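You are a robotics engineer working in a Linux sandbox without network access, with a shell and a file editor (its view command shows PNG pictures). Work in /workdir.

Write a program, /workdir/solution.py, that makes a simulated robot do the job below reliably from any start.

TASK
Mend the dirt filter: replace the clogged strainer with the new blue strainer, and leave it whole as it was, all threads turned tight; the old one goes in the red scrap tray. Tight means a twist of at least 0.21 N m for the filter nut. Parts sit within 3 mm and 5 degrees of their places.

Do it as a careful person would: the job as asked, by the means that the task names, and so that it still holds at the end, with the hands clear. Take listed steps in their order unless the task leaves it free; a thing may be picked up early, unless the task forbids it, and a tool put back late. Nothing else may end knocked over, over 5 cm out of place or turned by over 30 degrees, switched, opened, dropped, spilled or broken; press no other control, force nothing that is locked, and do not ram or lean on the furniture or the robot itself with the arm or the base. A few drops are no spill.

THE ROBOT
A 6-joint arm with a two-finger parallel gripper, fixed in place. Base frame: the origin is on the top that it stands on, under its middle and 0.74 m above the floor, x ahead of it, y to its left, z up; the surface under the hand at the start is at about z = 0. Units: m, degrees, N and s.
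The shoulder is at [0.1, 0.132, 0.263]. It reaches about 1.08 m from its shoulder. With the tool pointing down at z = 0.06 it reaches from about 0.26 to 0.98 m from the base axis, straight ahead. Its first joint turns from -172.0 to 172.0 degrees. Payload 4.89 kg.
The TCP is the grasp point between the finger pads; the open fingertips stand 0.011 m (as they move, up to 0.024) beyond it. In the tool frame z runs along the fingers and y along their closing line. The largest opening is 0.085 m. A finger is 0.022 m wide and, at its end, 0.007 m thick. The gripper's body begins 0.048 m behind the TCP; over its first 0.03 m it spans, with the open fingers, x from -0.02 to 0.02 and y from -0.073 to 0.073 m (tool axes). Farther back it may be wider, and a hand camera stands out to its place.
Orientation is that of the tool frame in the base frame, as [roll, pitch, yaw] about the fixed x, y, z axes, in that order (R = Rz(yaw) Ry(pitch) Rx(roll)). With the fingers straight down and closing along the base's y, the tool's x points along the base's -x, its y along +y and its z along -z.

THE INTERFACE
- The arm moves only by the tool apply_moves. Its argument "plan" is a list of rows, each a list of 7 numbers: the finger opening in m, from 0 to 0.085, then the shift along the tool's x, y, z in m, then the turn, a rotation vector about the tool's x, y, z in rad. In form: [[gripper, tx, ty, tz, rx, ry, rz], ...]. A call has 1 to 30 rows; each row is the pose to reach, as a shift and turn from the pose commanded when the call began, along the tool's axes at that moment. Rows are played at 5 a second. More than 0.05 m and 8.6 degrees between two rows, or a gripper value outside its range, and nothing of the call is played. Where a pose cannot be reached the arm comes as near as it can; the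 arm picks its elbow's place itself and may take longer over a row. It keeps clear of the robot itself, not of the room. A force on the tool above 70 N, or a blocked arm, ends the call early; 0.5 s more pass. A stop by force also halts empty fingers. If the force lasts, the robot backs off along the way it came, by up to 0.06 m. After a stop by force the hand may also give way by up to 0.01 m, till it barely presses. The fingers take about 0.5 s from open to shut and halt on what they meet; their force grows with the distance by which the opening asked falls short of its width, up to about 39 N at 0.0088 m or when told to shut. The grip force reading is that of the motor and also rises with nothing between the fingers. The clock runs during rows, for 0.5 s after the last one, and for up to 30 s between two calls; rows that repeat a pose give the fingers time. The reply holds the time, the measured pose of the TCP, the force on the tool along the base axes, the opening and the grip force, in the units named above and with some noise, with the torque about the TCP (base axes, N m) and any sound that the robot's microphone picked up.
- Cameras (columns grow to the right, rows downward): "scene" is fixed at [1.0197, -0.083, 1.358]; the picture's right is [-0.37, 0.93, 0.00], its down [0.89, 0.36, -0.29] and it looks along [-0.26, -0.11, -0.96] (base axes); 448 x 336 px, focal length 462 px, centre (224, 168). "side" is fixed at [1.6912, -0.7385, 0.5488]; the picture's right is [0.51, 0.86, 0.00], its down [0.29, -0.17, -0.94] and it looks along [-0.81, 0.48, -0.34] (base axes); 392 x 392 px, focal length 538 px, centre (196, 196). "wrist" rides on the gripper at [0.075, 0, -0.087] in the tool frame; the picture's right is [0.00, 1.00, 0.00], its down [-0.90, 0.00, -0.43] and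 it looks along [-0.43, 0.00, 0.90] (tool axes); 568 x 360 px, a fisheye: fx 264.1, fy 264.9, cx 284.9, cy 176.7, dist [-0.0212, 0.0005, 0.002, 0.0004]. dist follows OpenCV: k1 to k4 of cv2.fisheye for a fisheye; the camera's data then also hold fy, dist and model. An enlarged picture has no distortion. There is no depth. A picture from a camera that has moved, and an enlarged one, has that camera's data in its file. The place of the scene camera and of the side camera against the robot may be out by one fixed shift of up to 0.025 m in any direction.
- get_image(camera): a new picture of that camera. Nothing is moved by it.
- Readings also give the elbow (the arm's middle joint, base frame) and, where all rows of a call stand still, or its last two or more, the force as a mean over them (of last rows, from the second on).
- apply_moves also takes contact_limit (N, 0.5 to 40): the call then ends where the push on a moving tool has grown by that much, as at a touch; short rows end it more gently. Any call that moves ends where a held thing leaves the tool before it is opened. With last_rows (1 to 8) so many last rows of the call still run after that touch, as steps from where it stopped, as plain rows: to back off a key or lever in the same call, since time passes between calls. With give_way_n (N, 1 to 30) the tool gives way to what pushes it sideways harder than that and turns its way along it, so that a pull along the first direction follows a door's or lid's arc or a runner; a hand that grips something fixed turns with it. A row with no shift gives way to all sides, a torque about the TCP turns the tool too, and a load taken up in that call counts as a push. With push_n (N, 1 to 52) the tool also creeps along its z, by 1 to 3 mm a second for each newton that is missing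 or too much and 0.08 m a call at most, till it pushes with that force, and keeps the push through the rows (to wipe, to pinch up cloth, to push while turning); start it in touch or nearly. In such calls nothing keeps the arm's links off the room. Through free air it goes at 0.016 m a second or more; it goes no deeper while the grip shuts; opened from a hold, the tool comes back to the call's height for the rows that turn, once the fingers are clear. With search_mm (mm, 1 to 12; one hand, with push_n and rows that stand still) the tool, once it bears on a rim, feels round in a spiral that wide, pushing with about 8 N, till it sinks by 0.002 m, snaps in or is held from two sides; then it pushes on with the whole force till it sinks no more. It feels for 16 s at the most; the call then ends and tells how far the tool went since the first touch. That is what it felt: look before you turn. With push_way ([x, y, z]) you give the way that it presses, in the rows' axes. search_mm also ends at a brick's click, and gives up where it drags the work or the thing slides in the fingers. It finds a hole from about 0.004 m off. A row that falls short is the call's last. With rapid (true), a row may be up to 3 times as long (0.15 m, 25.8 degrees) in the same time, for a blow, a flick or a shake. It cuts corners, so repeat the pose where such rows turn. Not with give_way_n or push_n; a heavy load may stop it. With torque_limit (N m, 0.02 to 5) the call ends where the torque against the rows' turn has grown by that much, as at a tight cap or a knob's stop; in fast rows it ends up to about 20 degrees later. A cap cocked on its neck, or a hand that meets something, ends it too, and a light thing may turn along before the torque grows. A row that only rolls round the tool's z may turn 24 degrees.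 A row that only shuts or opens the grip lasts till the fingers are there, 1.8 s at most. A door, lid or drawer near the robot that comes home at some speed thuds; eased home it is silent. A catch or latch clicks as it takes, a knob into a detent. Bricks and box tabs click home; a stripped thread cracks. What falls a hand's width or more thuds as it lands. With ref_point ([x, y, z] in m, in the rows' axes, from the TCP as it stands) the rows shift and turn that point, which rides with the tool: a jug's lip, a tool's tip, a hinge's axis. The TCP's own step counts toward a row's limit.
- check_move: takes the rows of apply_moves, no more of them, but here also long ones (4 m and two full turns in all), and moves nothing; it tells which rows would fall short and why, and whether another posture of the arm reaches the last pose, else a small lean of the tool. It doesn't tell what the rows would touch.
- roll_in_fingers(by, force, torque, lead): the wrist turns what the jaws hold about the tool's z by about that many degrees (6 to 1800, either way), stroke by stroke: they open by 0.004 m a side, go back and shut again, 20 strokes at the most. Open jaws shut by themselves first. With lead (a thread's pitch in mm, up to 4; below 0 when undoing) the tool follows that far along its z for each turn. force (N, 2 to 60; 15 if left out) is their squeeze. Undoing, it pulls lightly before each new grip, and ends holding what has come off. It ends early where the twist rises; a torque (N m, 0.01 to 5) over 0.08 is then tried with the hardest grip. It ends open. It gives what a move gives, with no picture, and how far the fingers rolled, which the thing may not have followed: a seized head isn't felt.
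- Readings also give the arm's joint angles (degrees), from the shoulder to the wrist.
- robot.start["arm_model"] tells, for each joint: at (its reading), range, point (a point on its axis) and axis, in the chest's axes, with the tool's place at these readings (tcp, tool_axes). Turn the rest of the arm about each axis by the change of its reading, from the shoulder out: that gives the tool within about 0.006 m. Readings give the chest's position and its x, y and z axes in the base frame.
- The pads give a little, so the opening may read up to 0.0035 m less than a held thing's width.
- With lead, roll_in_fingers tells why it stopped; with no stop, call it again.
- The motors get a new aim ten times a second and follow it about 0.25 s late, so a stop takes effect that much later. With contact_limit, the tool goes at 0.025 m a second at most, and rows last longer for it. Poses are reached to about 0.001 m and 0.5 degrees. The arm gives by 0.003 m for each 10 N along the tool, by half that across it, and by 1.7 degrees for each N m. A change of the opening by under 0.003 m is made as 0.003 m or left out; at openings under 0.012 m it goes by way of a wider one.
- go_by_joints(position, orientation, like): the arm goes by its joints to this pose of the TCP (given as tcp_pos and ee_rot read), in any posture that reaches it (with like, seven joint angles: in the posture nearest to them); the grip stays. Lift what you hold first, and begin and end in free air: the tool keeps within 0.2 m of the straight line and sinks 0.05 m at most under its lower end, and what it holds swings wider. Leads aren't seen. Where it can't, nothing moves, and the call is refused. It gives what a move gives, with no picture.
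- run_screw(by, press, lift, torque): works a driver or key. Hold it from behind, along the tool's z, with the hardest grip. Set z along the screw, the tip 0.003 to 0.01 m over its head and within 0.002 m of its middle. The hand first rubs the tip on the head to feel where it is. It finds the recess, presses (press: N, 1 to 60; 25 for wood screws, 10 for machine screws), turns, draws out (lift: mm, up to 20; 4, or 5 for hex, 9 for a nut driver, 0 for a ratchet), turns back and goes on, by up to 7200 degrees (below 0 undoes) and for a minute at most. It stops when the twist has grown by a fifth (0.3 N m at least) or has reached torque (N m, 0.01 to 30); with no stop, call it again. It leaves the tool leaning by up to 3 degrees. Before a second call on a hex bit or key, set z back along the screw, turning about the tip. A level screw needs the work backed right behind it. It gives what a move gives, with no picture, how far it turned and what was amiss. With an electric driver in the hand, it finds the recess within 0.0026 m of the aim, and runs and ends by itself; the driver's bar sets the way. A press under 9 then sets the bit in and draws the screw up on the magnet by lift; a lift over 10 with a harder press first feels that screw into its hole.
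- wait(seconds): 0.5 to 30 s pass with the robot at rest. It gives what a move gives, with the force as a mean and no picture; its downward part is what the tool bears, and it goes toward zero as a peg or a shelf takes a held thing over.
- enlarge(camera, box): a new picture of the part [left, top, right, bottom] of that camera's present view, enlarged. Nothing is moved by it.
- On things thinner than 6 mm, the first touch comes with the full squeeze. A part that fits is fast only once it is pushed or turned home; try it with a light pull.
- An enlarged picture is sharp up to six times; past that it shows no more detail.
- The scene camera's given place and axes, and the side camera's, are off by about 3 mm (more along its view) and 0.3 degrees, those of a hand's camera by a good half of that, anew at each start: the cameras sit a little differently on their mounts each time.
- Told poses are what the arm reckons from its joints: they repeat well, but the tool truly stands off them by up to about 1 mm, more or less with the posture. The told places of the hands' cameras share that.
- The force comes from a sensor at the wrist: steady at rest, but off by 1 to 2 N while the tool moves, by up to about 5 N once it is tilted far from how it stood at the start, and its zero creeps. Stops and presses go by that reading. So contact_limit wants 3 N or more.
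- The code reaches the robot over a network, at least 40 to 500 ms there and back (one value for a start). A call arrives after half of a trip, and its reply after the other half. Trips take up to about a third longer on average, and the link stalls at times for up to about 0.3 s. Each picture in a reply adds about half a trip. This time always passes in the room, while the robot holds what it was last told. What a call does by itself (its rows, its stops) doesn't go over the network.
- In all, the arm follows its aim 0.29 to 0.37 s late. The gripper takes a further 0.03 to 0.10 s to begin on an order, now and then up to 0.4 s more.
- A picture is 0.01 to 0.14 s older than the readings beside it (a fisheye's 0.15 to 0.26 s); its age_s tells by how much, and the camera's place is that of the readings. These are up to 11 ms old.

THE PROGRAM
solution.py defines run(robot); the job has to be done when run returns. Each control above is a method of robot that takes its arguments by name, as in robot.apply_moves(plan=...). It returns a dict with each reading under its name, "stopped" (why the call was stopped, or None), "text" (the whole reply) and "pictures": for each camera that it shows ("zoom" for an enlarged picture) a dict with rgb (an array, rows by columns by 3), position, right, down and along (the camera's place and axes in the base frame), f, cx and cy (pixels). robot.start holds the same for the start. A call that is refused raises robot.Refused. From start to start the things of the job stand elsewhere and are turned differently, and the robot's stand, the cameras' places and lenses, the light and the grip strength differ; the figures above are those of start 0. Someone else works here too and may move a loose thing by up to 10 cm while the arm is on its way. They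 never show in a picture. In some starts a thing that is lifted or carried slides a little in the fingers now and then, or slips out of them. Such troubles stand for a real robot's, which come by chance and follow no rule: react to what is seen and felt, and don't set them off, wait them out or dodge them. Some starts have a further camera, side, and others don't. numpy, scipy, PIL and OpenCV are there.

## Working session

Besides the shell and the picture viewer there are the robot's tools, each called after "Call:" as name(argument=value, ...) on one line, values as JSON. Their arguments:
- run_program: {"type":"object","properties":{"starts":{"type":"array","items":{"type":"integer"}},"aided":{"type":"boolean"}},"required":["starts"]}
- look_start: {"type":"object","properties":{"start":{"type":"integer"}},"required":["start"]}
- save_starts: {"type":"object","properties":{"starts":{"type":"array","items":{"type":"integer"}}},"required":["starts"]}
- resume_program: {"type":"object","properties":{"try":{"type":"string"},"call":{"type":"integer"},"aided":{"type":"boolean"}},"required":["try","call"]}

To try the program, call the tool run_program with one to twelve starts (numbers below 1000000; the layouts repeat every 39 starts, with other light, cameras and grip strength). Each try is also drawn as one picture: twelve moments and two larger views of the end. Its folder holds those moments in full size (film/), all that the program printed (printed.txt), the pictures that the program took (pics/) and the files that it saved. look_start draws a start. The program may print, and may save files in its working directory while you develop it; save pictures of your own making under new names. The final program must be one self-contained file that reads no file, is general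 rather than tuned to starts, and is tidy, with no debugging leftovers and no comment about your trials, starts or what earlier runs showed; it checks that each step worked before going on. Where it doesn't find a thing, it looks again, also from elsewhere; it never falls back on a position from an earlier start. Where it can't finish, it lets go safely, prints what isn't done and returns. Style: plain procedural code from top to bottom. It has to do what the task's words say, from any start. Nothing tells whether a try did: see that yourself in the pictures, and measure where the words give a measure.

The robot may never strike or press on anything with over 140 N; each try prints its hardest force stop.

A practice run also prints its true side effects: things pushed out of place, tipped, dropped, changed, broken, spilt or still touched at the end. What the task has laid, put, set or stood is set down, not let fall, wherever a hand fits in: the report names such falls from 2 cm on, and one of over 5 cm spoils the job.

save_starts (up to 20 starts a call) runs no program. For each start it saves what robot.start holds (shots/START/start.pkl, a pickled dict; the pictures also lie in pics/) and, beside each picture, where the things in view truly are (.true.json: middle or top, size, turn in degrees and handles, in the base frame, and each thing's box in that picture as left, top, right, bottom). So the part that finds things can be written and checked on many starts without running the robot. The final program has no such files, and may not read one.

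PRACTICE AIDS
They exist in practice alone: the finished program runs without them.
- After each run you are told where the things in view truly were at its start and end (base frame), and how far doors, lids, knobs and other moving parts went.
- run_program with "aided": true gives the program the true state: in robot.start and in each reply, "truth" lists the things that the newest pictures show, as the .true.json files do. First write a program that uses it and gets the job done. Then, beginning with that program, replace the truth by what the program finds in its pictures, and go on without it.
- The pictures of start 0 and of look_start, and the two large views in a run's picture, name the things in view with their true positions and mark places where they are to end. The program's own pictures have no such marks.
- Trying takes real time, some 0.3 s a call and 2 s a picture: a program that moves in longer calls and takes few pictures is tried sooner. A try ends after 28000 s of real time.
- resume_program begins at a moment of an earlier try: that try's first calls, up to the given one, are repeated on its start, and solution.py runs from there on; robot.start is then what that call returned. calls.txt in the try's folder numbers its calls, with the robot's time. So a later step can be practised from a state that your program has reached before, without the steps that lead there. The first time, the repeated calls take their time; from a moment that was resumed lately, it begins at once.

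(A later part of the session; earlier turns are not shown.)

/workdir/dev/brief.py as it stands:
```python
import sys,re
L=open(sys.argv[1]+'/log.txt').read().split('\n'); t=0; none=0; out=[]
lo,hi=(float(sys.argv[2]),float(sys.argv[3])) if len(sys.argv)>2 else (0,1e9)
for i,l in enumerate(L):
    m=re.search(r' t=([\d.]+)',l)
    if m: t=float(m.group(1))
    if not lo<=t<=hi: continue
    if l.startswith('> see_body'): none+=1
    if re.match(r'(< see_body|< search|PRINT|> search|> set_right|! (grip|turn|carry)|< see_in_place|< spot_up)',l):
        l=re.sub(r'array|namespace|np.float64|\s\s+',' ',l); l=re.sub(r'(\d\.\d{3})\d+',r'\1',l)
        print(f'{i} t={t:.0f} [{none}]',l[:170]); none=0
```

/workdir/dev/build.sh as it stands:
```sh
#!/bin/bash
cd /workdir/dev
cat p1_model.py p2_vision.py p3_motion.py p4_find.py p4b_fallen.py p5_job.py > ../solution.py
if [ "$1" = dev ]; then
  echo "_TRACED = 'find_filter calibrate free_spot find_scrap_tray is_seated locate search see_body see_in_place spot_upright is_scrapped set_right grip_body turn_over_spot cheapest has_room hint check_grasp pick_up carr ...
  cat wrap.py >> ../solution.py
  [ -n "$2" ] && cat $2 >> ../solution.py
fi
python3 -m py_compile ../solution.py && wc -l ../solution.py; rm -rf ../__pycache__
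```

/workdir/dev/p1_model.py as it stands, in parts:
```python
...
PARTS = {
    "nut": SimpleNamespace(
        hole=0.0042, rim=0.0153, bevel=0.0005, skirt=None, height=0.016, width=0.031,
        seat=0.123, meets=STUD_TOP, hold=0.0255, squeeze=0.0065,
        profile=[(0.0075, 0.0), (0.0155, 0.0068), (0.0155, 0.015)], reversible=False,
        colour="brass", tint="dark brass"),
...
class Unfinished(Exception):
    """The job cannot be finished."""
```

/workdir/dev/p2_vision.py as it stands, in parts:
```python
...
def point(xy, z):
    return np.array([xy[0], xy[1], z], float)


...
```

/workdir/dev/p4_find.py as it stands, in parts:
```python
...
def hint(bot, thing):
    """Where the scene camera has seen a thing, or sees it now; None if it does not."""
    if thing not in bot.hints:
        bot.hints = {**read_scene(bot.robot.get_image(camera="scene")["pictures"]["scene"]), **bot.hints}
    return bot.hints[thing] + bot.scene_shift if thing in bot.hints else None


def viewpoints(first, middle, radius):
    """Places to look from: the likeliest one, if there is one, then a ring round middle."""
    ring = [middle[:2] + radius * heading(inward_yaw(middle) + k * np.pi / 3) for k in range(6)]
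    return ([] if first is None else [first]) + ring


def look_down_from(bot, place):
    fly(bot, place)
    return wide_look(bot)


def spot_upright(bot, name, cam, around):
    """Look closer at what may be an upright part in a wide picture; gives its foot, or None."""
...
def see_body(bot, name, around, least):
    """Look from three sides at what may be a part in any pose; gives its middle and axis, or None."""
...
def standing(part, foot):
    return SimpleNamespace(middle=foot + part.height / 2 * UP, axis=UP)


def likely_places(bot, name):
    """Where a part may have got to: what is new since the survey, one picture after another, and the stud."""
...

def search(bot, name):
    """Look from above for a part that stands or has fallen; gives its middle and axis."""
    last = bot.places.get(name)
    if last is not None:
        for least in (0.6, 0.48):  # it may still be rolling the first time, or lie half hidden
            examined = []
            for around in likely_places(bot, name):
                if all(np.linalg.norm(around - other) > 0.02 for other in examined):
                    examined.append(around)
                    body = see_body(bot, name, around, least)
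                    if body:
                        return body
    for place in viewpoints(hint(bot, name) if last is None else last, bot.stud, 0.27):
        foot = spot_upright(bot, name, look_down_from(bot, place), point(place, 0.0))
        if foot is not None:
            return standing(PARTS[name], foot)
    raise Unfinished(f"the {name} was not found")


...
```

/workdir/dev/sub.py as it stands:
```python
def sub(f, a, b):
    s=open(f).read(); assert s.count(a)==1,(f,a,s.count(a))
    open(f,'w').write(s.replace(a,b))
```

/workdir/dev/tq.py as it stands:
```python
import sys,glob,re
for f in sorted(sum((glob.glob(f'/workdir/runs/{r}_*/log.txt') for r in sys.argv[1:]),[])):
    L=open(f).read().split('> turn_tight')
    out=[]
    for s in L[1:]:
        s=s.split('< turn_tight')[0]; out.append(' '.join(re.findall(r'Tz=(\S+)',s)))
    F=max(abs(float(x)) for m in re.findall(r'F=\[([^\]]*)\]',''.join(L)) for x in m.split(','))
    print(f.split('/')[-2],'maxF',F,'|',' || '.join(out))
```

```bash
cd /workdir; sed -n '108,125p;156,187p;208,226p' runs/034_start61/log.txt | cut -c1-250 | grep -v '^       \['
```

```text
< free_spot [0.6615 0.0644 0.    ] 
> grip_body ['nut']
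  #92 t=155.1 n=2 p=[0.6419, -0.0896, 0.3599] r=[-179.8, -0.1, 172.1] j7=-13.9 F=[0.3, 0.1, -0.7] Tz=-0.01 g=0.0851 ff=0.0 
  #93 t=156.3 n=2 p=[0.6381, -0.0281, 0.36] r=[-179.8, -0.1, 177.4] j7=-13.5 F=[0.4, -0.4, -0.4] Tz=-0.01 g=0.0851 ff=0.0 
> cheapest []
  #94 check every row is in reach
< cheapest namespace(cost=np.float64(0.10615622376648648), target=array([ 0.6412, -0.0231,  0.0212]), axes=array([[-0.433, -0.866, -0.25 ],
  #95 t=158.1 n=3 p=[0.6382, -0.0285, 0.3599] r=[-180.0, -0.1, -120.5] j7=-75.7 F=[-0.2, 0.0, 0.0] Tz=-0.01 g=0.0851 ff=0.1 
  #96 t=159.7 n=4 p=[0.6419, -0.0232, 0.2099] r=[-179.9, -29.9, -119.9] j7=-61.6 F=[0.6, 0.0, 1.2] Tz=-0.01 g=0.0532 ff=0.1 
  #97 t=166.5 n=30 p=[0.6417, -0.0231, 0.0609] r=[-179.8, -29.8, -119.8] j7=-61.7 F=[1.0, 0.1, 1.5] Tz=-0.02 g=0.0532 ff=0.2 
  #98 t=169.5 n=8 p=[0.6424, -0.0231, 0.023] r=[-180.0, -29.8, -120.3] j7=-61.1 F=[0.6, 0.2, 2.0] Tz=-0.03 g=0.0532 ff=0.6 ["stopped in row 8: the force on the tool changed by as much as was asked; the commanded pose now lies on the row's line, as fa
  #99 t=170.5 n=1 p=[0.642, -0.023, 0.0252] r=[-179.9, -29.8, -120.3] j7=-61.1 F=[0.8, 0.0, 0.7] Tz=-0.04 g=0.0532 ff=0.1 
  #100 t=172.3 n=1 p=[0.642, -0.0226, 0.0259] r=[-180.0, -29.9, -120.3] j7=-61.1 F=[0.46, 0.51, 3.56] Tz=-0.03 g=0.0319 ff=31.5 
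> turn_over_spot ['nut', array([0.6615, 0.0644, 0.    ])]
  #101 t=174.2 n=8 p=[0.6415, -0.0227, 0.0531] r=[-179.9, -29.7, -120.3] j7=-61.2 F=[0.9, 0.2, 0.5] Tz=-0.03 g=0.0249 ff=0.0 ['stopped in row 6: the held thing left the tool; the commanded pose is now the measured one']
! turn_over_spot: Mishap the nut slipped out of the fingers
> grip_body ['nut']
  #122 t=205.3 n=2 p=[0.6415, -0.0893, 0.3602] r=[-180.0, 0.1, 171.9] j7=-13.8 F=[-0.4, 0.3, -0.5] Tz=-0.02 g=0.0851 ff=0.0 
  #123 t=206.6 n=2 p=[0.6368, -0.0277, 0.3594] r=[-179.9, 0.1, 177.5] j7=-13.6 F=[0.0, -0.2, -0.4] Tz=-0.03 g=0.0851 ff=0.0 
> cheapest []
  #124 check every row is in reach
< cheapest namespace(cost=np.float64(0.06692933131444172), target=array([ 0.6424, -0.0251,  0.0221]), axes=array([[-0.75 , -0.5  , -0.433],
  #125 t=208.9 n=6 p=[0.6423, -0.0254, 0.2093] r=[-180.0, -30.2, -150.2] j7=-34.2 F=[0.3, 0.7, 0.4] Tz=0.05 g=0.0532 ff=0.1 
  #126 t=215.8 n=30 p=[0.6429, -0.0254, 0.0615] r=[-179.9, -30.0, -150.1] j7=-34.3 F=[0.5, -0.1, 0.8] Tz=-0.01 g=0.0532 ff=0.0 
  #127 t=218.4 n=8 p=[0.6425, -0.0249, 0.0251] r=[-179.9, -30.0, -150.0] j7=-34.3 F=[1.4, 1.1, 1.3] Tz=0.02 g=0.0532 ff=0.0 ["stopped in row 8: the force on the tool changed by as much as was asked; the commanded pose now lies on the row's line, as f
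  #128 t=219.4 n=1 p=[0.6428, -0.025, 0.0274] r=[-179.9, -30.0, -150.1] j7=-34.3 F=[0.5, 0.2, 0.4] Tz=0.01 g=0.0532 ff=0.0 
  #129 t=221.2 n=1 p=[0.6428, -0.0249, 0.0273] r=[-179.9, -30.0, -150.1] j7=-34.3 F=[0.49, 0.17, 0.29] Tz=0.01 g=0.0315 ff=31.3 
> turn_over_spot ['nut', array([0.6615, 0.0644, 0.    ])]
  #130 t=223.7 n=8 p=[0.6431, -0.0258, 0.0674] r=[-179.9, -30.0, -150.1] j7=-34.3 F=[0.6, 0.3, 0.1] Tz=0.0 g=0.0315 ff=31.4 
  #131 t=225.5 n=5 p=[0.6426, -0.0255, 0.1897] r=[-179.9, -29.9, -150.1] j7=-34.3 F=[0.4, 0.3, -0.2] Tz=0.02 g=0.0315 ff=30.8 
  #132 t=227.3 n=5 p=[0.6615, 0.0646, 0.1905] r=[179.9, 0.2, -174.5] j7=-12.2 F=[-0.1, -0.4, -1.1] Tz=-0.01 g=0.0315 ff=31.8 
  #133 t=228.8 n=3 p=[0.6616, 0.0637, 0.0995] r=[179.9, 0.0, -174.5] j7=-12.3 F=[-0.3, 0.1, 0.1] Tz=-0.01 g=0.0315 ff=31.3 
> cheapest []
  #134 check every row is in reach
< cheapest namespace(cost=np.float64(0.06550720208613586), target=array([0.6684, 0.065 , 0.0325]), axes=array([[-0.862 , -0.0969, -0.4976],
  #135 t=230.6 n=4 p=[0.6681, 0.0649, 0.0625] r=[-179.8, -30.3, -174.5] j7=-8.6 F=[-0.1, 0.2, -0.8] Tz=0.02 g=0.0315 ff=31.2 
  #136 t=233.6 n=16 p=[0.6677, 0.0647, 0.0272] r=[-179.8, -30.2, -174.5] j7=-8.6 F=[0.4, 0.0, 0.7] Tz=0.0 g=0.0315 ff=31.5 ["stopped in row 11: the force on the tool changed by as much as was asked; the commanded pose now lies on the row's line, as f
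  #137 t=234.8 n=1 p=[0.6677, 0.0647, 0.0271] r=[-179.8, -30.2, -174.5] j7=-8.6 F=[0.25, -0.02, 0.25] Tz=-0.01 g=0.0467 ff=0.0 
  #138 t=236.8 n=6 p=[0.6681, 0.0644, 0.19] r=[-179.8, -30.1, -174.5] j7=-8.7 F=[0.6, 0.4, -0.9] Tz=0.0 g=0.0467 ff=0.0 
> see_in_place ['nut']
  #139 check every row is in reach
  #140 t=238.7 n=4 p=[0.6614, 0.0644, 0.105] r=[179.9, -0.3, 172.0] j7=1.3 F=[-0.2, 0.1, 0.3] Tz=0.0 g=0.0547 ff=0.0 
  #142 enlarge {'camera': 'wrist', 'box': [237, 113, 330, 206]} [('filter nut', [0.659, 0.064, 0.008], 180)]
    ring (array([0.6634, 0.0638, 0.0025]), array([0., 0.]), 0.61)
< free_spot [ 0.7305 -0.0016  0.    ] 
> grip_body ['nut']
  #160 t=268.9 n=2 p=[0.6417, -0.0896, 0.3603] r=[-180.0, -0.1, 171.8] j7=-13.7 F=[-0.1, 0.1, -0.4] Tz=-0.03 g=0.0851 ff=0.1 
  #161 t=270.6 n=4 p=[0.6588, 0.0642, 0.3602] r=[-179.9, 0.1, -174.6] j7=-12.1 F=[-0.2, -0.1, -0.5] Tz=0.0 g=0.0851 ff=0.1 
> cheapest []
  #162 check every row is in reach
< cheapest namespace(cost=np.float64(1.160398872081161), target=array([0.6534, 0.0605, 0.0183]), axes=array([[-0.75 , -0.5  ,  0.433],
  #163 t=272.9 n=5 p=[0.6533, 0.061, 0.2101] r=[-179.9, 30.1, -149.9] j7=-41.8 F=[-0.9, 0.0, -0.3] Tz=-0.03 g=0.0532 ff=0.1 
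  #164 t=279.7 n=30 p=[0.6534, 0.0606, 0.0632] r=[-179.9, 30.2, -149.9] j7=-41.8 F=[-0.9, -0.4, 0.1] Tz=-0.02 g=0.0532 ff=0.1 
  #165 t=282.5 n=9 p=[0.6538, 0.0605, 0.023] r=[180.0, 30.2, -149.9] j7=-41.9 F=[-1.2, -0.5, 0.8] Tz=-0.02 g=0.0532 ff=0.6 ["stopped in row 9: the force on the tool changed by as much as was asked; the commanded pose now lies on the row's line, as fa
  #166 t=283.5 n=1 p=[0.6536, 0.0604, 0.025] r=[-179.9, 30.2, -149.9] j7=-41.8 F=[-1.2, 0.0, -0.6] Tz=-0.05 g=0.0532 ff=0.1 
  #167 t=284.9 n=1 p=[0.6535, 0.0604, 0.0257] r=[180.0, 30.3, -149.9] j7=-41.9 F=[-1.63, 0.14, 1.19] Tz=-0.05 g=0.0308 ff=24.9 
> turn_over_spot ['nut', array([ 0.7305, -0.0016,  0.    ])]
  #168 t=287.4 n=8 p=[0.6531, 0.0605, 0.0646] r=[180.0, 30.2, -149.9] j7=-41.9 F=[-1.0, 0.0, -1.6] Tz=-0.06 g=0.0308 ff=24.9 
  #169 t=288.9 n=5 p=[0.6533, 0.0607, 0.1697] r=[179.9, 29.9, -150.1] j7=-41.8 F=[-1.2, -0.1, -1.2] Tz=-0.05 g=0.0249 ff=0.0 ['stopped in row 5: the held thing left the tool; the commanded pose is now the measured one']
! turn_over_spot: Mishap the nut slipped out of the fingers
! set_right: Mishap the nut slipped out of the fingers
```

```bash
cd /workdir && for s in 63 65 98; do echo == $s; python3 dev/brief.py runs/034_start$s | grep -v see_in_place | cut -c1-160; done; python3 dev/tq.py 034
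```

```text
== 63
8 t=6 [0] < spot_upright [ 0.588 -0.108 0.126] 
154 t=179 [0] ! carry: Mishap the bowl slipped out of the fingers
156 t=179 [0] PRINT the bowl slipped out of the fingers; trying again
165 t=181 [0] > search ['bowl']
176 t=200 [1] < see_body  (middle= ([ 0.690, -0.055, 0.026]), axis= ([-0.900, 0.434 , 0.026]), quality=0.809) 
177 t=200 [0] < search  (middle= ([ 0.690, -0.055, 0.026]), axis= ([-0.900, 0.434 , 0.026]), quality=0.809) 
180 t=200 [0] > set_right ['bowl']
223 t=248 [0] > search ['bowl']
234 t=268 [1] < see_body  (middle= ([ 0.836, -0.043 , 0.033]), axis= ([-0.083, 0.076, 0.993]), quality=0.673) 
235 t=268 [0] < search  (middle= ([ 0.836, -0.043 , 0.033]), axis= ([-0.083, 0.076, 0.993]), quality=0.673) 
253 t=285 [0] ! carry: Mishap the bowl slipped out of the fingers
255 t=285 [0] PRINT the bowl slipped out of the fingers; trying again
264 t=288 [0] > search ['bowl']
275 t=308 [1] < see_body  (middle= ([0.835, 0.045, 0.027]), axis= ([-0.035, 0.999, -0.008 ]), quality=0.903) 
276 t=308 [0] < search  (middle= ([0.835, 0.045, 0.027]), axis= ([-0.035, 0.999, -0.008 ]), quality=0.903) 
279 t=308 [0] > set_right ['bowl']
318 t=352 [0] > search ['bowl']
329 t=373 [1] < see_body  (middle= ([ 0.756, -0.073, 0.026]), axis= ([ 0.993, -0.106, -0.034]), quality=0.892) 
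330 t=373 [0] < search  (middle= ([ 0.756, -0.073, 0.026]), axis= ([ 0.993, -0.106, -0.034]), quality=0.892) 
333 t=373 [0] > set_right ['bowl']
450 t=470 [0] > search ['blue strainer']
459 t=478 [0] < spot_upright [0.337 0.032 0.002] 
460 t=478 [0] < search  (middle= ([0.337, 0.032, 0.025]), axis= ([0., 0., 1.])) 
688 t=729 [0] PRINT Done: the blue strainer is in, the nut is tight and the clogged strainer is in the scrap tray.
== 65
8 t=4 [0] < spot_upright [0.040 0.531 0.125] 
155 t=182 [0] ! carry: Mishap the bowl slipped out of the fingers
157 t=182 [0] PRINT the bowl slipped out of the fingers; trying again
278 t=265 [0] > search ['blue strainer']
294 t=281 [0] < spot_upright [-0.093 0.321 0.003] 
295 t=281 [0] < search  (middle= ([-0.093, 0.321, 0.026]), axis= ([0., 0., 1.])) 
452 t=413 [0] ! carry: Mishap the nut slipped out of the fingers
455 t=413 [0] PRINT the nut slipped out of the fingers; trying again
474 t=425 [0] ! carry: Mishap the nut slipped out of the fingers
477 t=425 [0] PRINT the nut slipped out of the fingers; trying again
486 t=428 [0] > search ['nut']
497 t=445 [1] < see_body  (middle= ([-0.084, 0.504, 0.010]), axis= ([-0.394, 0.017, 0.918]), quality=0.908) 
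498 t=445 [0] < search  (middle= ([-0.084, 0.504, 0.010]), axis= ([-0.394, 0.017, 0.918]), quality=0.908) 
501 t=445 [0] > set_right ['nut']
524 t=479 [0] ! turn_over_spot: Mishap the nut slipped out of the fingers
527 t=479 [0] PRINT the nut slipped out of the fingers; trying again
536 t=482 [0] > search ['nut']
547 t=499 [1] < see_body  (middle= ([-0.147, 0.583, 0.015]), axis= ([ 0.325, 0.108, -0.939]), quality=0.920) 
548 t=499 [0] < search  (middle= ([-0.147, 0.583, 0.015]), axis= ([ 0.325, 0.108, -0.939]), quality=0.920) 
632 t=632 [0] PRINT Done: the blue strainer is in, the nut is tight and the clogged strainer is in the scrap tray.
== 98
7 t=4 [0] < spot_upright [ 0.274 -0.496 0.116] 
154 t=168 [0] ! carry: Mishap the bowl slipped out of the fingers
156 t=168 [0] PRINT the bowl slipped out of the fingers; trying again
165 t=170 [0] > search ['bowl']
176 t=187 [1] < see_body  (middle= ([ 0.394, -0.512 , 0.031 ]), axis= ([ 0.014, -0.111 , -0.993]), quality=0.629) 
177 t=187 [0] < search  (middle= ([ 0.394, -0.512 , 0.031 ]), axis= ([ 0.014, -0.111 , -0.993]), quality=0.629) 
180 t=187 [0] > set_right ['bowl']
305 t=286 [0] > search ['blue strainer']
314 t=293 [0] < spot_upright [ 0.060 -0.378 0.004] 
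315 t=293 [0] < search  (middle= ([ 0.060, -0.378, 0.027]), axis= ([0., 0., 1.])) 
331 t=305 [0] > search ['blue strainer']
379 t=384 [5] < see_body  (middle= ([ 0.545, -0.430, 0.014]), axis= ([-0.766, 0.631, -0.114]), quality=0.602) 
380 t=384 [0] < search  (middle= ([ 0.545, -0.430, 0.014]), axis= ([-0.766, 0.631, -0.114]), quality=0.602) 
383 t=384 [0] > set_right ['blue strainer']
402 t=410 [0] ! grip_body: Mishap the fingers did not close on the blue strainer
405 t=410 [0] PRINT the fingers did not close on the blue strainer; trying again
410 t=412 [0] > search ['blue strainer']
528 t=636 [14] < see_body  (middle= ([ 0.027, -0.374, 0.026]), axis= ([0.170, 0.181 , 0.968]), quality=0.584) 
529 t=636 [0] < search  (middle= ([ 0.027, -0.374, 0.026]), axis= ([0.170, 0.181 , 0.968]), quality=0.584) 
764 t=876 [0] PRINT Done: the blue strainer is in, the nut is tight and the clogged strainer is in the scrap tray.
034_start104 maxF 8.3 | 0.03 0.01 0.0 0.05 0.12 0.04 0.17 0.2 0.27 0.26 0.35 0.42 0.51 0.03
034_start59 maxF 8.0 | 0.05 0.33 0.42 0.0
034_start60 maxF 7.5 | -0.04 0.2 0.23 0.36 0.43 0.0
034_start61 maxF 7.26 | 
034_start62 maxF 7.3 | 0.0 -0.02 0.07 0.24 0.3 0.38 0.46 -0.01
034_start63 maxF 7.9 | 0.01 -0.04 0.17 0.2 0.13 0.07 -0.06 0.18 0.29 0.35 0.38 0.51 0.02
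034_start64 maxF 9.0 | 0.03 0.02 0.2 0.22 0.35 0.4 0.49 0.01
034_start65 maxF 8.1 | -0.01 -0.01 -0.09 0.15 0.19 0.26 0.31 0.38 0.43 0.02
034_start66 maxF 6.7 | -0.01 0.11 0.3 0.34 0.54 -0.01
034_start67 maxF 8.2 | 0.0 -0.01 0.0 -0.1 -0.2 -0.03 0.5 0.63 0.01
034_start68 maxF 8.0 | 0.0 -0.01 0.11 0.07 0.04 -0.05 0.15 0.2 0.25 0.3 0.35 0.45 0.01
034_start98 maxF 6.1 | 0.0 -0.02 0.12 0.06 -0.01 -0.08 0.16 0.19 0.25 0.29 0.37 0.46 -0.01
```

```bash
cd /workdir && sed -n '315,382p' runs/034_start98/log.txt | grep -v '^  #[0-9]* t=' | cut -c1-250; sed -n '548,575p' runs/034_start65/log.txt | cut -c1-200
```

```text
< spot_upright [ 0.0607 -0.3787  0.0042] 
< search namespace(middle=array([ 0.0607, -0.3787,  0.0272]), axis=array([0., 0., 1.])) 
> see_in_place ['blue strainer']
  #211 check would fall short: row 1, 2 (row 1: the arm would meet the robot's body; short by 0.168 m and 19.0 degrees; no clear posture reaches the last pose from here; it does with the tool turned by [-7.0, 13.0, 0.0] degrees about the base axes)
  #214 check would fall short: row 1, 2 (row 1: the arm would meet the robot's body; short by 0.029 m and 5.0 degrees; no clear posture reaches the last pose from here; it does with the tool turned by [-6.0, 14.0, 0.0] degrees about the base axes)
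  #215 check would fall short: row 1, 2 (row 1: the arm would meet the robot's body; short by 0.029 m and 1.0 degrees; no clear posture reaches the last pose from here; it does with the tool turned by [-9.0, 12.0, 0.0] degrees about the base axes)
  #216 check would fall short: row 1, 2 (row 1: the arm would meet the robot's body; short by 0.029 m and 2.0 degrees; no clear posture reaches the last pose from here; it does with the tool turned by [-2.0, 15.0, 0.0] degrees about the base axes)
  #217 check would fall short: row 1, 2 (row 1: the arm would meet the robot's body; short by 0.028 m and 8.0 degrees; no clear posture reaches the last pose from here; it does with the tool turned by [-2.0, 15.0, 0.0] degrees about the base axes)
  #218 check would fall short: row 1, 2 (row 1: the arm would meet the robot's body; short by 0.028 m and 6.0 degrees; no clear posture reaches the last pose from here; it does with the tool turned by [5.0, 14.0, 0.0] degrees about the base axes)
  #219 check every row is in reach
  #224 enlarge {'camera': 'wrist', 'box': [231, 143, 338, 250]} [('blue strainer', [0.031, -0.371, 0.027], 0)]
    ring None
> search ['blue strainer']
  #230 get_image {'camera': 'wrist'} 
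> see_body ['blue strainer', array([ 0.0218, -0.3677,  0.0175]), 0.6]
  #233 enlarge {'camera': 'wrist', 'box': [206, 51, 284, 129]} 
  #245 enlarge {'camera': 'wrist', 'box': [244, 0, 323, 79]} 
  #248 enlarge {'camera': 'wrist', 'box': [166, 37, 238, 109]} 
> see_body ['blue strainer', array([ 0.3093, -0.5652,  0.0175]), 0.6]
  #251 enlarge {'camera': 'wrist', 'box': [248, 67, 318, 137]} 
  #254 enlarge {'camera': 'wrist', 'box': [335, 51, 407, 123]} 
  #257 get_image {'camera': 'wrist'} 
> see_body ['blue strainer', array([ 0.2452, -0.5335,  0.0175]), 0.6]
  #260 enlarge {'camera': 'wrist', 'box': [248, 67, 320, 139]} 
  #263 enlarge {'camera': 'wrist', 'box': [333, 48, 407, 122]} 
  #266 enlarge {'camera': 'wrist', 'box': [167, 52, 230, 115]} 
  #269 get_image {'camera': 'wrist'} 
> see_body ['blue strainer', array([ 0.2725, -0.493 ,  0.069 ]), 0.6]
  #272 enlarge {'camera': 'wrist', 'box': [244, 69, 323, 148]} 
> see_body ['blue strainer', array([ 0.5568, -0.4602,  0.0175]), 0.6]
  #275 enlarge {'camera': 'wrist', 'box': [254, 72, 315, 133]} 
  #278 enlarge {'camera': 'wrist', 'box': [341, 58, 401, 118]} 
  #281 enlarge {'camera': 'wrist', 'box': [166, 56, 230, 120]} 
< see_body namespace(middle=array([ 0.5458, -0.4307,  0.0148]), axis=array([-0.7665,  0.6319, -0.1148]), quality=0.6026320457458496) 
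< search namespace(middle=array([ 0.5458, -0.4307,  0.0148]), axis=array([-0.7665,  0.6319, -0.1148]), quality=0.6026320457458496) 
> has_room ['blue strainer', array([ 0.5458, -0.4307,  0.0148])]
< see_body namespace(middle=array([-0.1472,  0.5834,  0.0158]), axis=array([ 0.3256,  0.1084, -0.9393]), quality=0.9202675819396973) 
< search namespace(middle=array([-0.1472,  0.5834,  0.0158]), axis=array([ 0.3256,  0.1084, -0.9393]), quality=0.9202675819396973) 
> see_in_place ['nut']
  #353 check every row is in reach
  #354 t=504.7 n=4 p=[-0.1471, 0.5838, 0.3596] r=[179.9, 0.1, -94.2] j7=11.2 F=[-0.6, 0.3, -0.3] Tz=-0.01 g=0.0551 ff=0.0 
  #355 t=506.9 n=7 p=[-0.1469, 0.5832, 0.1048] r=[-179.9, -0.1, -94.5] j7=11.6 F=[0.1, -0.2, 0.6] Tz=0.01 g=0.0551 ff=0.0 
  #357 enlarge {'camera': 'wrist', 'box': [238, 114, 332, 208]} 
    ring (array([-0.1451,  0.5843,  0.0155]), array([0., 0.]), 1.0)
< see_in_place [-0.1451  0.5843 -0.0005] 
< locate [-0.1451  0.5843 -0.0005] 
> pick_up ['nut', array([-0.1451,  0.5843, -0.0005])]
  #358 t=509.7 n=2 p=[-0.1446, 0.5839, 0.0457] r=[-179.9, -0.1, -94.5] j7=11.4 F=[-0.8, 0.6, -0.4] Tz=0.01 g=0.0551 ff=0.1 
  #359 t=511.5 n=5 p=[-0.1453, 0.5844, 0.0246] r=[-179.9, -0.1, -94.5] j7=11.4 F=[-0.2, 0.5, 0.2] Tz=0.01 g=0.0551 ff=0.0 
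  #360 t=513.4 n=1 p=[-0.1453, 0.5843, 0.0246] r=[-180.0, -0.1, -94.5] j7=11.4 F=[-0.37, 0.58, 0.52] Tz=0.01 g=0.0316 ff=33.1 
> start_nut ['nut']
> present_to_stud ['nut', -160.0]
> carry [array([0.0413, 0.5303])]
  #361 t=515.5 n=6 p=[-0.1451, 0.5838, 0.1698] r=[-180.0, -0.1, -94.5] j7=11.4 F=[-0.6, 0.2, -1.0] Tz=-0.02 g=0.0316 ff=33.3 
  #362 t=517.7 n=7 p=[0.0413, 0.531, 0.1698] r=[-180.0, -0.1, -94.5] j7=-8.0 F=[-0.4, 0.5, -0.4] Tz=0.02 g=0.0316 ff=32.8 
  #363 t=520.0 n=7 p=[0.0412, 0.5309, 0.1693] r=[179.9, -0.1, 57.6] j7=-160.1 F=[-0.4, 0.2, -1.0] Tz=0.0 g=0.0316 ff=33.3 
> check_grasp []
  #365 enlarge {'camera': 'wrist', 'box': [232, 172, 341, 281]} [('filter nut', [0.041, 0.531, 0.153], 0)]
    ring (array([0.0413, 0.5311, 0.1609]), array([-0.4, -0.2]), 1.0)
< check_grasp True {'top': array([ 0.0002, -0.0001,  0.0084]), 'axis': array([ 0.0012, -0.0008, -1.    ])}
  #366 t=522.7 n=2 p=[0.0412, 0.5312, 0.1603] r=[179.9, -0.1, 57.6] j7=-160.1 F=[-0.9, 0.7, -1.0] Tz=0.0 g=0.0316 ff=32.7 
< present_to_stud 1.0045364378841994 
  #367 t=524.2 n=4 p=[0.0415, 0.5302, 0.1552] r=[179.9, -0.1, 57.6] j7=-160.1 F=[-0.5, -0.1, 0.8] Tz=0.03 g=0.0316 ff=32.1 ["stopped in row 4: the force on the tool changed by as much as was asked; th
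  #368 t=528.2 n=16 p=[0.0413, 0.5303, 0.154] r=[179.8, -0.2, 97.4] j7=160.1 F=[-0.5, -0.31, 3.31] Tz=0.05 g=0.0313 ff=32.1 
```

```bash
cd /workdir/dev && python3 - <<'E'
from sub import sub
sub('p4_find.py','''def search(bot, name):
    """Look from above for a part that stands or has fallen; gives its middle and axis."""
    last = bot.places.get(name)
    if last is not None:
        for least in (0.6, 0.48):  # it may still be rolling the first time, or lie half hidden
            examined = []
            for around in likely_places(bot, name):
                if all(np.linalg.norm(around - other) > 0.02 for other in examined):
                    examined.append(around)
                    body = see_body(bot, name, around, least)
                    if body:
                        return body
    for place in viewpoints(hint(bot, name) if last is None else last, bot.stud, 0.27):
        foot = spot_upright(bot, name, look_down_from(bot, place), point(place, 0.0))
        if foot is not None:
            return standing(PARTS[name], foot)
    raise Unfinished(f"the {name} was not found")
''','''def search_fallen(bot, name):
    """Look at the likely places for a part in any pose; gives its middle and axis, or None."""
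    for least in (0.6, 0.48):  # it may still be rolling the first time, or lie half hidden
        examined = []
        for around in likely_places(bot, name):
            if all(np.linalg.norm(around - other) > 0.02 for other in examined):
                examined.append(around)
                body = see_body(bot, name, around, least)
                if body:
                    return body
    return None


def search_upright(bot, name, places):
    """Look from over each of the places for a part that stands; gives its middle and axis, or None."""
    for place in places:
        foot = spot_upright(bot, name, look_down_from(bot, place), point(place, 0.0))
        if foot is not None:
            return standing(PARTS[name], foot)
    return None


def search(bot, name):
    """Look for a part near where it should be, then for where it may have fallen, then all round."""
    last = bot.places.get(name)
    places = viewpoints(hint(bot, name) if last is None else last, bot.stud, 0.27)
    body = search_upright(bot, name, places[:1])
    if not body and last is not None:
        body = search_fallen(bot, name)
    body = body or search_upright(bot, name, places[1:])
    if not body:
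        raise Unfinished(f"the {name} was not found")
    return body
''')
E
./build.sh dev
```

```text
1450 ../solution.py
```

Call:
run_program(starts=[61,98,99,100,101,102,103,105,106,107,45,47], aided=true)

```text
start 61: the program ran to its end; ended at 612 s after 404 calls; force stops 0; side effects: none; picture: runs/035_start61/film.png
truly, at the start (base frame, m): filter head middle [0.593, -0.083, 0.066], turned 145.0 degrees; blue strainer middle [0.382, 0.034, 0.027], turned 102.0 degrees; filter bowl middle [0.593, -0.083, 0.08], turned 145.0 degrees; seal collar middle [0.593, -0.083, 0.118], turned 145.0 degrees; filter nut middle [0.593, -0.083, 0.131], turned 145.0 degrees; scrap top [0.817, -0.399, 0.004], turned 130.0 degrees; spares tray middle [0.382, 0.034, 0.007], turned 102.0 degrees
truly, at the end (base frame, m): filter head middle [0.592, -0.083, 0.066], turned 145.0 degrees; blue strainer middle [0.592, -0.082, 0.069], turned 100.0 degrees; filter bowl middle [0.592, -0.082, 0.08], turned 157.0 degrees; seal collar middle [0.593, -0.082, 0.118], turned 147.0 degrees; filter nut middle [0.592, -0.083, 0.131], turned -57.0 degrees; clogged strainer middle [0.815, -0.398, 0.027], turned 146.0 degrees; scrap top [0.817, -0.399, 0.004], turned 130.0 degrees; spares tray middle [0.382, 0.034, 0.007], turned 102.0 degrees; dirt filter leaflet middle [0.295, -0.263, 0.133], turned 132.0 degrees
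the ring magnet slipped out of the fingers; trying again
the ring magnet slipped out of the fingers; trying again
the bowl slipped out of the fingers; trying again
the nut slipped out of the fingers; trying again
Done: the blue strainer is in, the nut is tight and the clogged strainer is in the scrap tray.

start 98: the program ran to its end; ended at 480 s after 331 calls; force stops 0; side effects: none; picture: runs/035_start98/film.png
truly, at the start (base frame, m): filter head middle [0.272, -0.493, 0.066], turned 135.0 degrees; blue strainer middle [0.06, -0.379, 0.027], turned 138.0 degrees; filter bowl middle [0.272, -0.493, 0.08], turned 135.0 degrees; seal collar middle [0.272, -0.493, 0.118], turned 135.0 degrees; filter nut middle [0.272, -0.493, 0.131], turned 135.0 degrees; scrap top [0.559, -0.716, 0.004], turned 142.0 degrees
truly, at the end (base frame, m): filter head middle [0.272, -0.493, 0.066], turned 135.0 degrees; blue strainer middle [0.272, -0.493, 0.069], turned 140.0 degrees; filter bowl middle [0.273, -0.493, 0.08], turned 135.0 degrees; seal collar middle [0.272, -0.493, 0.118], turned 141.0 degrees; filter nut middle [0.272, -0.493, 0.131], turned -180.0 degrees; clogged strainer middle [0.557, -0.716, 0.027], turned 135.0 degrees; scrap top [0.559, -0.716, 0.004], turned 142.0 degrees; dirt filter leaflet middle [0.002, -0.607, 0.133], turned 139.0 degrees; spares tray middle [0.06, -0.379, 0.007], turned 138.0 degrees
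Done: the blue strainer is in, the nut is tight and the clogged strainer is in the scrap tray.

start 99: the program ran to its end; ended at 500 s after 341 calls; force stops 0; side effects: none; picture: runs/035_start99/film.png
truly, at the start (base frame, m): filter head middle [0.673, -0.075, 0.066], turned 121.0 degrees; blue strainer middle [0.42, 0.021, 0.027], turned 164.0 degrees; filter bowl middle [0.673, -0.075, 0.08], turned 121.0 degrees; seal collar middle [0.673, -0.075, 0.118], turned 121.0 degrees; filter nut middle [0.673, -0.075, 0.131], turned 121.0 degrees; scrap top [0.896, -0.377, 0.004], turned 135.0 degrees; dirt filter leaflet middle [0.447, -0.373, 0.133], turned 134.0 degrees
truly, at the end (base frame, m): filter head middle [0.673, -0.075, 0.066], turned 121.0 degrees; blue strainer middle [0.673, -0.074, 0.069], turned 163.0 degrees; filter bowl middle [0.673, -0.075, 0.08], turned 122.0 degrees; filter nut middle [0.673, -0.075, 0.131], turned 151.0 degrees; clogged strainer middle [0.888, -0.374, 0.027], turned 122.0 degrees; scrap top [0.896, -0.377, 0.004], turned 135.0 degrees; spares tray middle [0.42, 0.021, 0.007], turned 164.0 degrees
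the fingers did not close on the ring magnet; trying again
Done: the blue strainer is in, the nut is tight and the clogged strainer is in the scrap tray.

start 100: the program ran to its end; ended at 457 s after 331 calls; force stops 0; side effects: none; picture: runs/035_start100/film.png
truly, at the start (base frame, m): filter head middle [0.593, -0.083, 0.066], turned 145.0 degrees; blue strainer middle [0.382, 0.034, 0.027], turned 102.0 degrees; filter bowl middle [0.593, -0.083, 0.08], turned 145.0 degrees; seal collar middle [0.593, -0.083, 0.118], turned 145.0 degrees; filter nut middle [0.593, -0.083, 0.131], turned 145.0 degrees; scrap top [0.817, -0.399, 0.004], turned 130.0 degrees; dirt filter leaflet middle [0.295, -0.263, 0.133], turned 132.0 degrees
truly, at the end (base frame, m): filter head middle [0.592, -0.083, 0.066], turned 145.0 degrees; blue strainer middle [0.592, -0.083, 0.069], turned 100.0 degrees; filter bowl middle [0.593, -0.082, 0.08], turned 145.0 degrees; seal collar middle [0.592, -0.083, 0.118], turned 148.0 degrees; filter nut middle [0.592, -0.083, 0.131], turned -166.0 degrees; clogged strainer middle [0.816, -0.398, 0.027], turned 146.0 degrees; scrap top [0.817, -0.399, 0.004], turned 130.0 degrees; spares tray middle [0.382, 0.034, 0.007], turned 102.0 degrees; dirt filter leaflet middle [0.295, -0.263, 0.133], turned 132.0 degrees
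the seal collar slipped out of the fingers; trying again
Done: the blue strainer is in, the nut is tight and the clogged strainer is in the scrap tray.

start 101: the program ran to its end; ended at 506 s after 327 calls; force stops 0; side effects: none; picture: runs/035_start101/film.png
truly, at the start (base frame, m): filter head middle [0.504, -0.027, 0.066], turned 136.0 degrees; blue strainer middle [0.332, 0.067, 0.027], turned 148.0 degrees; filter bowl middle [0.504, -0.027, 0.08], turned 136.0 degrees; seal collar middle [0.504, -0.027, 0.118], turned 136.0 degrees; filter nut middle [0.504, -0.027, 0.131], turned 136.0 degrees; scrap top [0.842, -0.275, 0.004], turned 142.0 degrees; dirt filter leaflet middle [0.385, -0.278, 0.133], turned 137.0 degrees
truly, at the end (base frame, m): filter head middle [0.504, -0.027, 0.066], turned 136.0 degrees; blue strainer middle [0.504, -0.027, 0.069], turned 147.0 degrees; filter bowl middle [0.505, -0.027, 0.08], turned 135.0 degrees; seal collar middle [0.504, -0.027, 0.118], turned 137.0 degrees; filter nut middle [0.504, -0.027, 0.131], turned -165.0 degrees; clogged strainer middle [0.84, -0.273, 0.027], turned 134.0 degrees; scrap top [0.842, -0.275, 0.004], turned 142.0 degrees; dirt filter leaflet middle [0.385, -0.278, 0.133], turned 137.0 degrees; spares tray middle [0.332, 0.067, 0.007], turned 148.0 degrees
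Done: the blue strainer is in, the nut is tight and the clogged strainer is in the scrap tray.

start 102: the program ran to its end; ended at 472 s after 339 calls; force stops 0; side effects: none; picture: runs/035_start102/film.png
truly, at the start (base frame, m): filter head middle [0.588, -0.106, 0.066], turned 162.0 degrees; blue strainer middle [0.337, 0.033, 0.027], turned 156.0 degrees; filter bowl middle [0.588, -0.106, 0.08], turned 162.0 degrees; seal collar middle [0.588, -0.106, 0.118], turned 162.0 degrees; filter nut middle [0.588, -0.106, 0.131], turned 162.0 degrees; scrap top [0.857, -0.344, 0.004], turned 140.0 degrees; spares tray middle [0.337, 0.033, 0.007], turned 156.0 degrees; dirt filter leaflet middle [0.421, -0.319, 0.133], turned 139.0 degrees
truly, at the end (base frame, m): filter head middle [0.588, -0.106, 0.066], turned 162.0 degrees; blue strainer middle [0.588, -0.107, 0.069], turned 155.0 degrees; filter bowl middle [0.588, -0.106, 0.08], turned 162.0 degrees; seal collar middle [0.589, -0.106, 0.118], turned 161.0 degrees; filter nut middle [0.588, -0.106, 0.131], turned -169.0 degrees; clogged strainer middle [0.875, -0.38, 0.027], turned 162.0 degrees; scrap top [0.857, -0.344, 0.004], turned 140.0 degrees; dirt filter leaflet middle [0.421, -0.319, 0.133], turned 139.0 degrees
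Done: the blue strainer is in, the nut is tight and the clogged strainer is in the scrap tray.

start 103: the program ran to its end; ended at 549 s after 324 calls; force stops 0; side effects: none; picture: runs/035_start103/film.png
truly, at the start (base frame, m): filter head middle [0.277, -0.53, 0.066], turned 68.0 degrees; blue strainer middle [0.178, -0.258, 0.027], turned 96.0 degrees; filter bowl middle [0.277, -0.53, 0.08], turned 68.0 degrees; seal collar middle [0.277, -0.53, 0.118], turned 68.0 degrees; filter nut middle [0.277, -0.53, 0.131], turned 68.0 degrees; scrap top [0.248, -0.868, 0.004], turned 90.0 degrees; spares tray middle [0.178, -0.258, 0.007], turned 96.0 degrees; dirt filter leaflet middle [-0.027, -0.465, 0.133], turned 86.0 degrees
truly, at the end (base frame, m): filter head middle [0.277, -0.53, 0.066], turned 68.0 degrees; blue strainer middle [0.278, -0.529, 0.069], turned 97.0 degrees; filter bowl middle [0.277, -0.529, 0.08], turned 70.0 degrees; seal collar middle [0.277, -0.529, 0.118], turned 68.0 degrees; filter nut middle [0.277, -0.53, 0.131], turned 136.0 degrees; clogged strainer middle [0.247, -0.866, 0.027], turned 70.0 degrees; scrap top [0.248, -0.868, 0.004], turned 90.0 degrees; dirt filter leaflet middle [-0.027, -0.465, 0.133], turned 86.0 degrees
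Done: the blue strainer is in, the nut is tight and the clogged strainer is in the scrap tray.

start 105: the program ran to its end; ended at 555 s after 404 calls; force stops 0; side effects: none; picture: runs/035_start105/film.png
truly, at the start (base frame, m): filter head middle [0.292, -0.513, 0.066], turned 103.0 degrees; blue strainer middle [0.271, -0.231, 0.027], turned 92.0 degrees; filter bowl middle [0.292, -0.513, 0.08], turned 103.0 degrees; seal collar middle [0.292, -0.513, 0.118], turned 103.0 degrees; filter nut middle [0.292, -0.513, 0.131], turned 103.0 degrees; scrap top [0.275, -0.862, 0.004], turned 86.0 degrees; dirt filter leaflet middle [-0.025, -0.464, 0.133], turned 78.0 degrees
truly, at the end (base frame, m): filter head middle [0.292, -0.512, 0.066], turned 103.0 degrees; blue strainer middle [0.292, -0.512, 0.069], turned 92.0 degrees; filter bowl middle [0.292, -0.513, 0.08], turned 104.0 degrees; seal collar middle [0.292, -0.513, 0.118], turned 97.0 degrees; filter nut middle [0.292, -0.512, 0.131], turned 137.0 degrees; clogged strainer middle [0.274, -0.858, 0.027], turned 105.0 degrees; scrap top [0.275, -0.862, 0.004], turned 86.0 degrees; dirt filter leaflet middle [-0.025, -0.464, 0.133], turned 78.0 degrees
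the clogged strainer slipped out of the fingers; trying again
the clogged strainer slipped out of the fingers; trying again
Done: the blue strainer is in, the nut is tight and the clogged strainer is in the scrap tray.

start 106: the program ran to its end; ended at 582 s after 343 calls; force stops 0; side effects: none; picture: runs/035_start106/film.png
truly, at the start (base frame, m): filter head middle [0.586, -0.148, 0.066], turned 164.0 degrees; blue strainer middle [0.376, 0.015, 0.027], turned 151.0 degrees; filter bowl middle [0.586, -0.148, 0.08], turned 164.0 degrees; seal collar middle [0.586, -0.148, 0.118], turned 164.0 degrees; filter nut middle [0.586, -0.148, 0.131], turned 164.0 degrees; scrap top [0.85, -0.37, 0.004], turned 137.0 degrees; dirt filter leaflet middle [0.314, -0.239, 0.133], turned 144.0 degrees
truly, at the end (base frame, m): filter head middle [0.585, -0.148, 0.066], turned 164.0 degrees; blue strainer middle [0.586, -0.149, 0.069], turned 151.0 degrees; filter bowl middle [0.585, -0.148, 0.08], turned 165.0 degrees; seal collar middle [0.585, -0.148, 0.118], turned 163.0 degrees; filter nut middle [0.585, -0.148, 0.131], turned -130.0 degrees; clogged strainer middle [0.849, -0.369, 0.027], turned 164.0 degrees; scrap top [0.851, -0.37, 0.004], turned 137.0 degrees; dirt filter leaflet middle [0.314, -0.239, 0.133], turned 144.0 degrees; spares tray middle [0.376, 0.015, 0.007], turned 151.0 degrees
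the fingers did not close on the ring magnet; trying again
Done: the blue strainer is in, the nut is tight and the clogged strainer is in the scrap tray.

start 107: the program ran to its end; ended at 585 s after 326 calls; force stops 0; side effects: none; picture: runs/035_start107/film.png
truly, at the start (base frame, m): filter head middle [0.209, -0.493, 0.066], turned 82.0 degrees; blue strainer middle [0.204, -0.225, 0.027], turned 66.0 degrees; filter bowl middle [0.209, -0.493, 0.08], turned 82.0 degrees; seal collar middle [0.209, -0.493, 0.118], turned 82.0 degrees; filter nut middle [0.209, -0.493, 0.131], turned 82.0 degrees; scrap top [0.231, -0.864, 0.004], turned 88.0 degrees; spares tray middle [0.204, -0.225, 0.007], turned 66.0 degrees; dirt filter leaflet middle [-0.022, -0.533, 0.133], turned 81.0 degrees
truly, at the end (base frame, m): filter head middle [0.209, -0.493, 0.066], turned 82.0 degrees; blue strainer middle [0.209, -0.493, 0.069], turned 66.0 degrees; filter bowl middle [0.208, -0.493, 0.08], turned 82.0 degrees; seal collar middle [0.209, -0.494, 0.118], turned 85.0 degrees; filter nut middle [0.209, -0.493, 0.131], turned 127.0 degrees; clogged strainer middle [0.231, -0.863, 0.027], turned 83.0 degrees; scrap top [0.231, -0.864, 0.004], turned 88.0 degrees; dirt filter leaflet middle [-0.022, -0.533, 0.133], turned 81.0 degrees; spares tray middle [0.204, -0.225, 0.007], turned 66.0 degrees
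Done: the blue strainer is in, the nut is tight and the clogged strainer is in the scrap tray.

start 45: the program ran to its end; ended at 859 s after 507 calls; force stops 0; side effects: none; picture: runs/035_start45/film.png
truly, at the start (base frame, m): filter head middle [0.606, 0.001, 0.066], turned 138.0 degrees; blue strainer middle [0.377, 0.043, 0.027], turned 134.0 degrees; filter bowl middle [0.606, 0.001, 0.08], turned 138.0 degrees; seal collar middle [0.606, 0.001, 0.118], turned 138.0 degrees; filter nut middle [0.606, 0.001, 0.131], turned 138.0 degrees; scrap top [0.884, -0.307, 0.004], turned 139.0 degrees; dirt filter leaflet middle [0.343, -0.24, 0.133], turned 145.0 degrees
truly, at the end (base frame, m): filter head middle [0.606, 0.001, 0.066], turned 138.0 degrees; blue strainer middle [0.606, 0.002, 0.069], turned 135.0 degrees; filter bowl middle [0.606, 0.001, 0.08], turned 136.0 degrees; seal collar middle [0.605, 0.001, 0.118], turned 138.0 degrees; filter nut middle [0.606, 0.001, 0.131], turned -140.0 degrees; clogged strainer middle [0.881, -0.306, 0.027], turned 137.0 degrees; scrap top [0.884, -0.307, 0.004], turned 139.0 degrees; spares tray middle [0.377, 0.043, 0.007], turned 134.0 degrees; dirt filter leaflet middle [0.343, -0.24, 0.133], turned 145.0 degrees
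the nut slipped out of the fingers; trying again
Done: the blue strainer is in, the nut is tight and the clogged strainer is in the scrap tray.

start 47: the program ran to its end; ended at 470 s after 333 calls; force stops 0; side effects: none; picture: runs/035_start47/film.png
truly, at the start (base frame, m): filter head middle [0.573, -0.022, 0.066], turned 152.0 degrees; blue strainer middle [0.37, 0.05, 0.027], turned 117.0 degrees; filter bowl middle [0.573, -0.022, 0.08], turned 152.0 degrees; seal collar middle [0.573, -0.022, 0.118], turned 152.0 degrees; filter nut middle [0.573, -0.022, 0.131], turned 152.0 degrees; scrap top [0.869, -0.301, 0.004], turned 140.0 degrees; spares tray middle [0.37, 0.05, 0.007], turned 117.0 degrees
truly, at the end (base frame, m): filter head middle [0.573, -0.022, 0.066], turned 153.0 degrees; blue strainer middle [0.573, -0.022, 0.069], turned 117.0 degrees; filter bowl middle [0.573, -0.023, 0.08], turned 153.0 degrees; seal collar middle [0.572, -0.022, 0.118], turned 155.0 degrees; filter nut middle [0.573, -0.022, 0.131], turned -161.0 degrees; clogged strainer middle [0.866, -0.3, 0.027], turned 154.0 degrees; scrap top [0.869, -0.301, 0.004], turned 140.0 degrees; spares tray middle [0.37, 0.05, 0.007], turned 117.0 degrees; dirt filter leaflet middle [0.373, -0.293, 0.133], turned 140.0 degrees
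the ring magnet slipped out of the fingers; trying again
Done: the blue strainer is in, the nut is tight and the clogged strainer is in the scrap tray.
```

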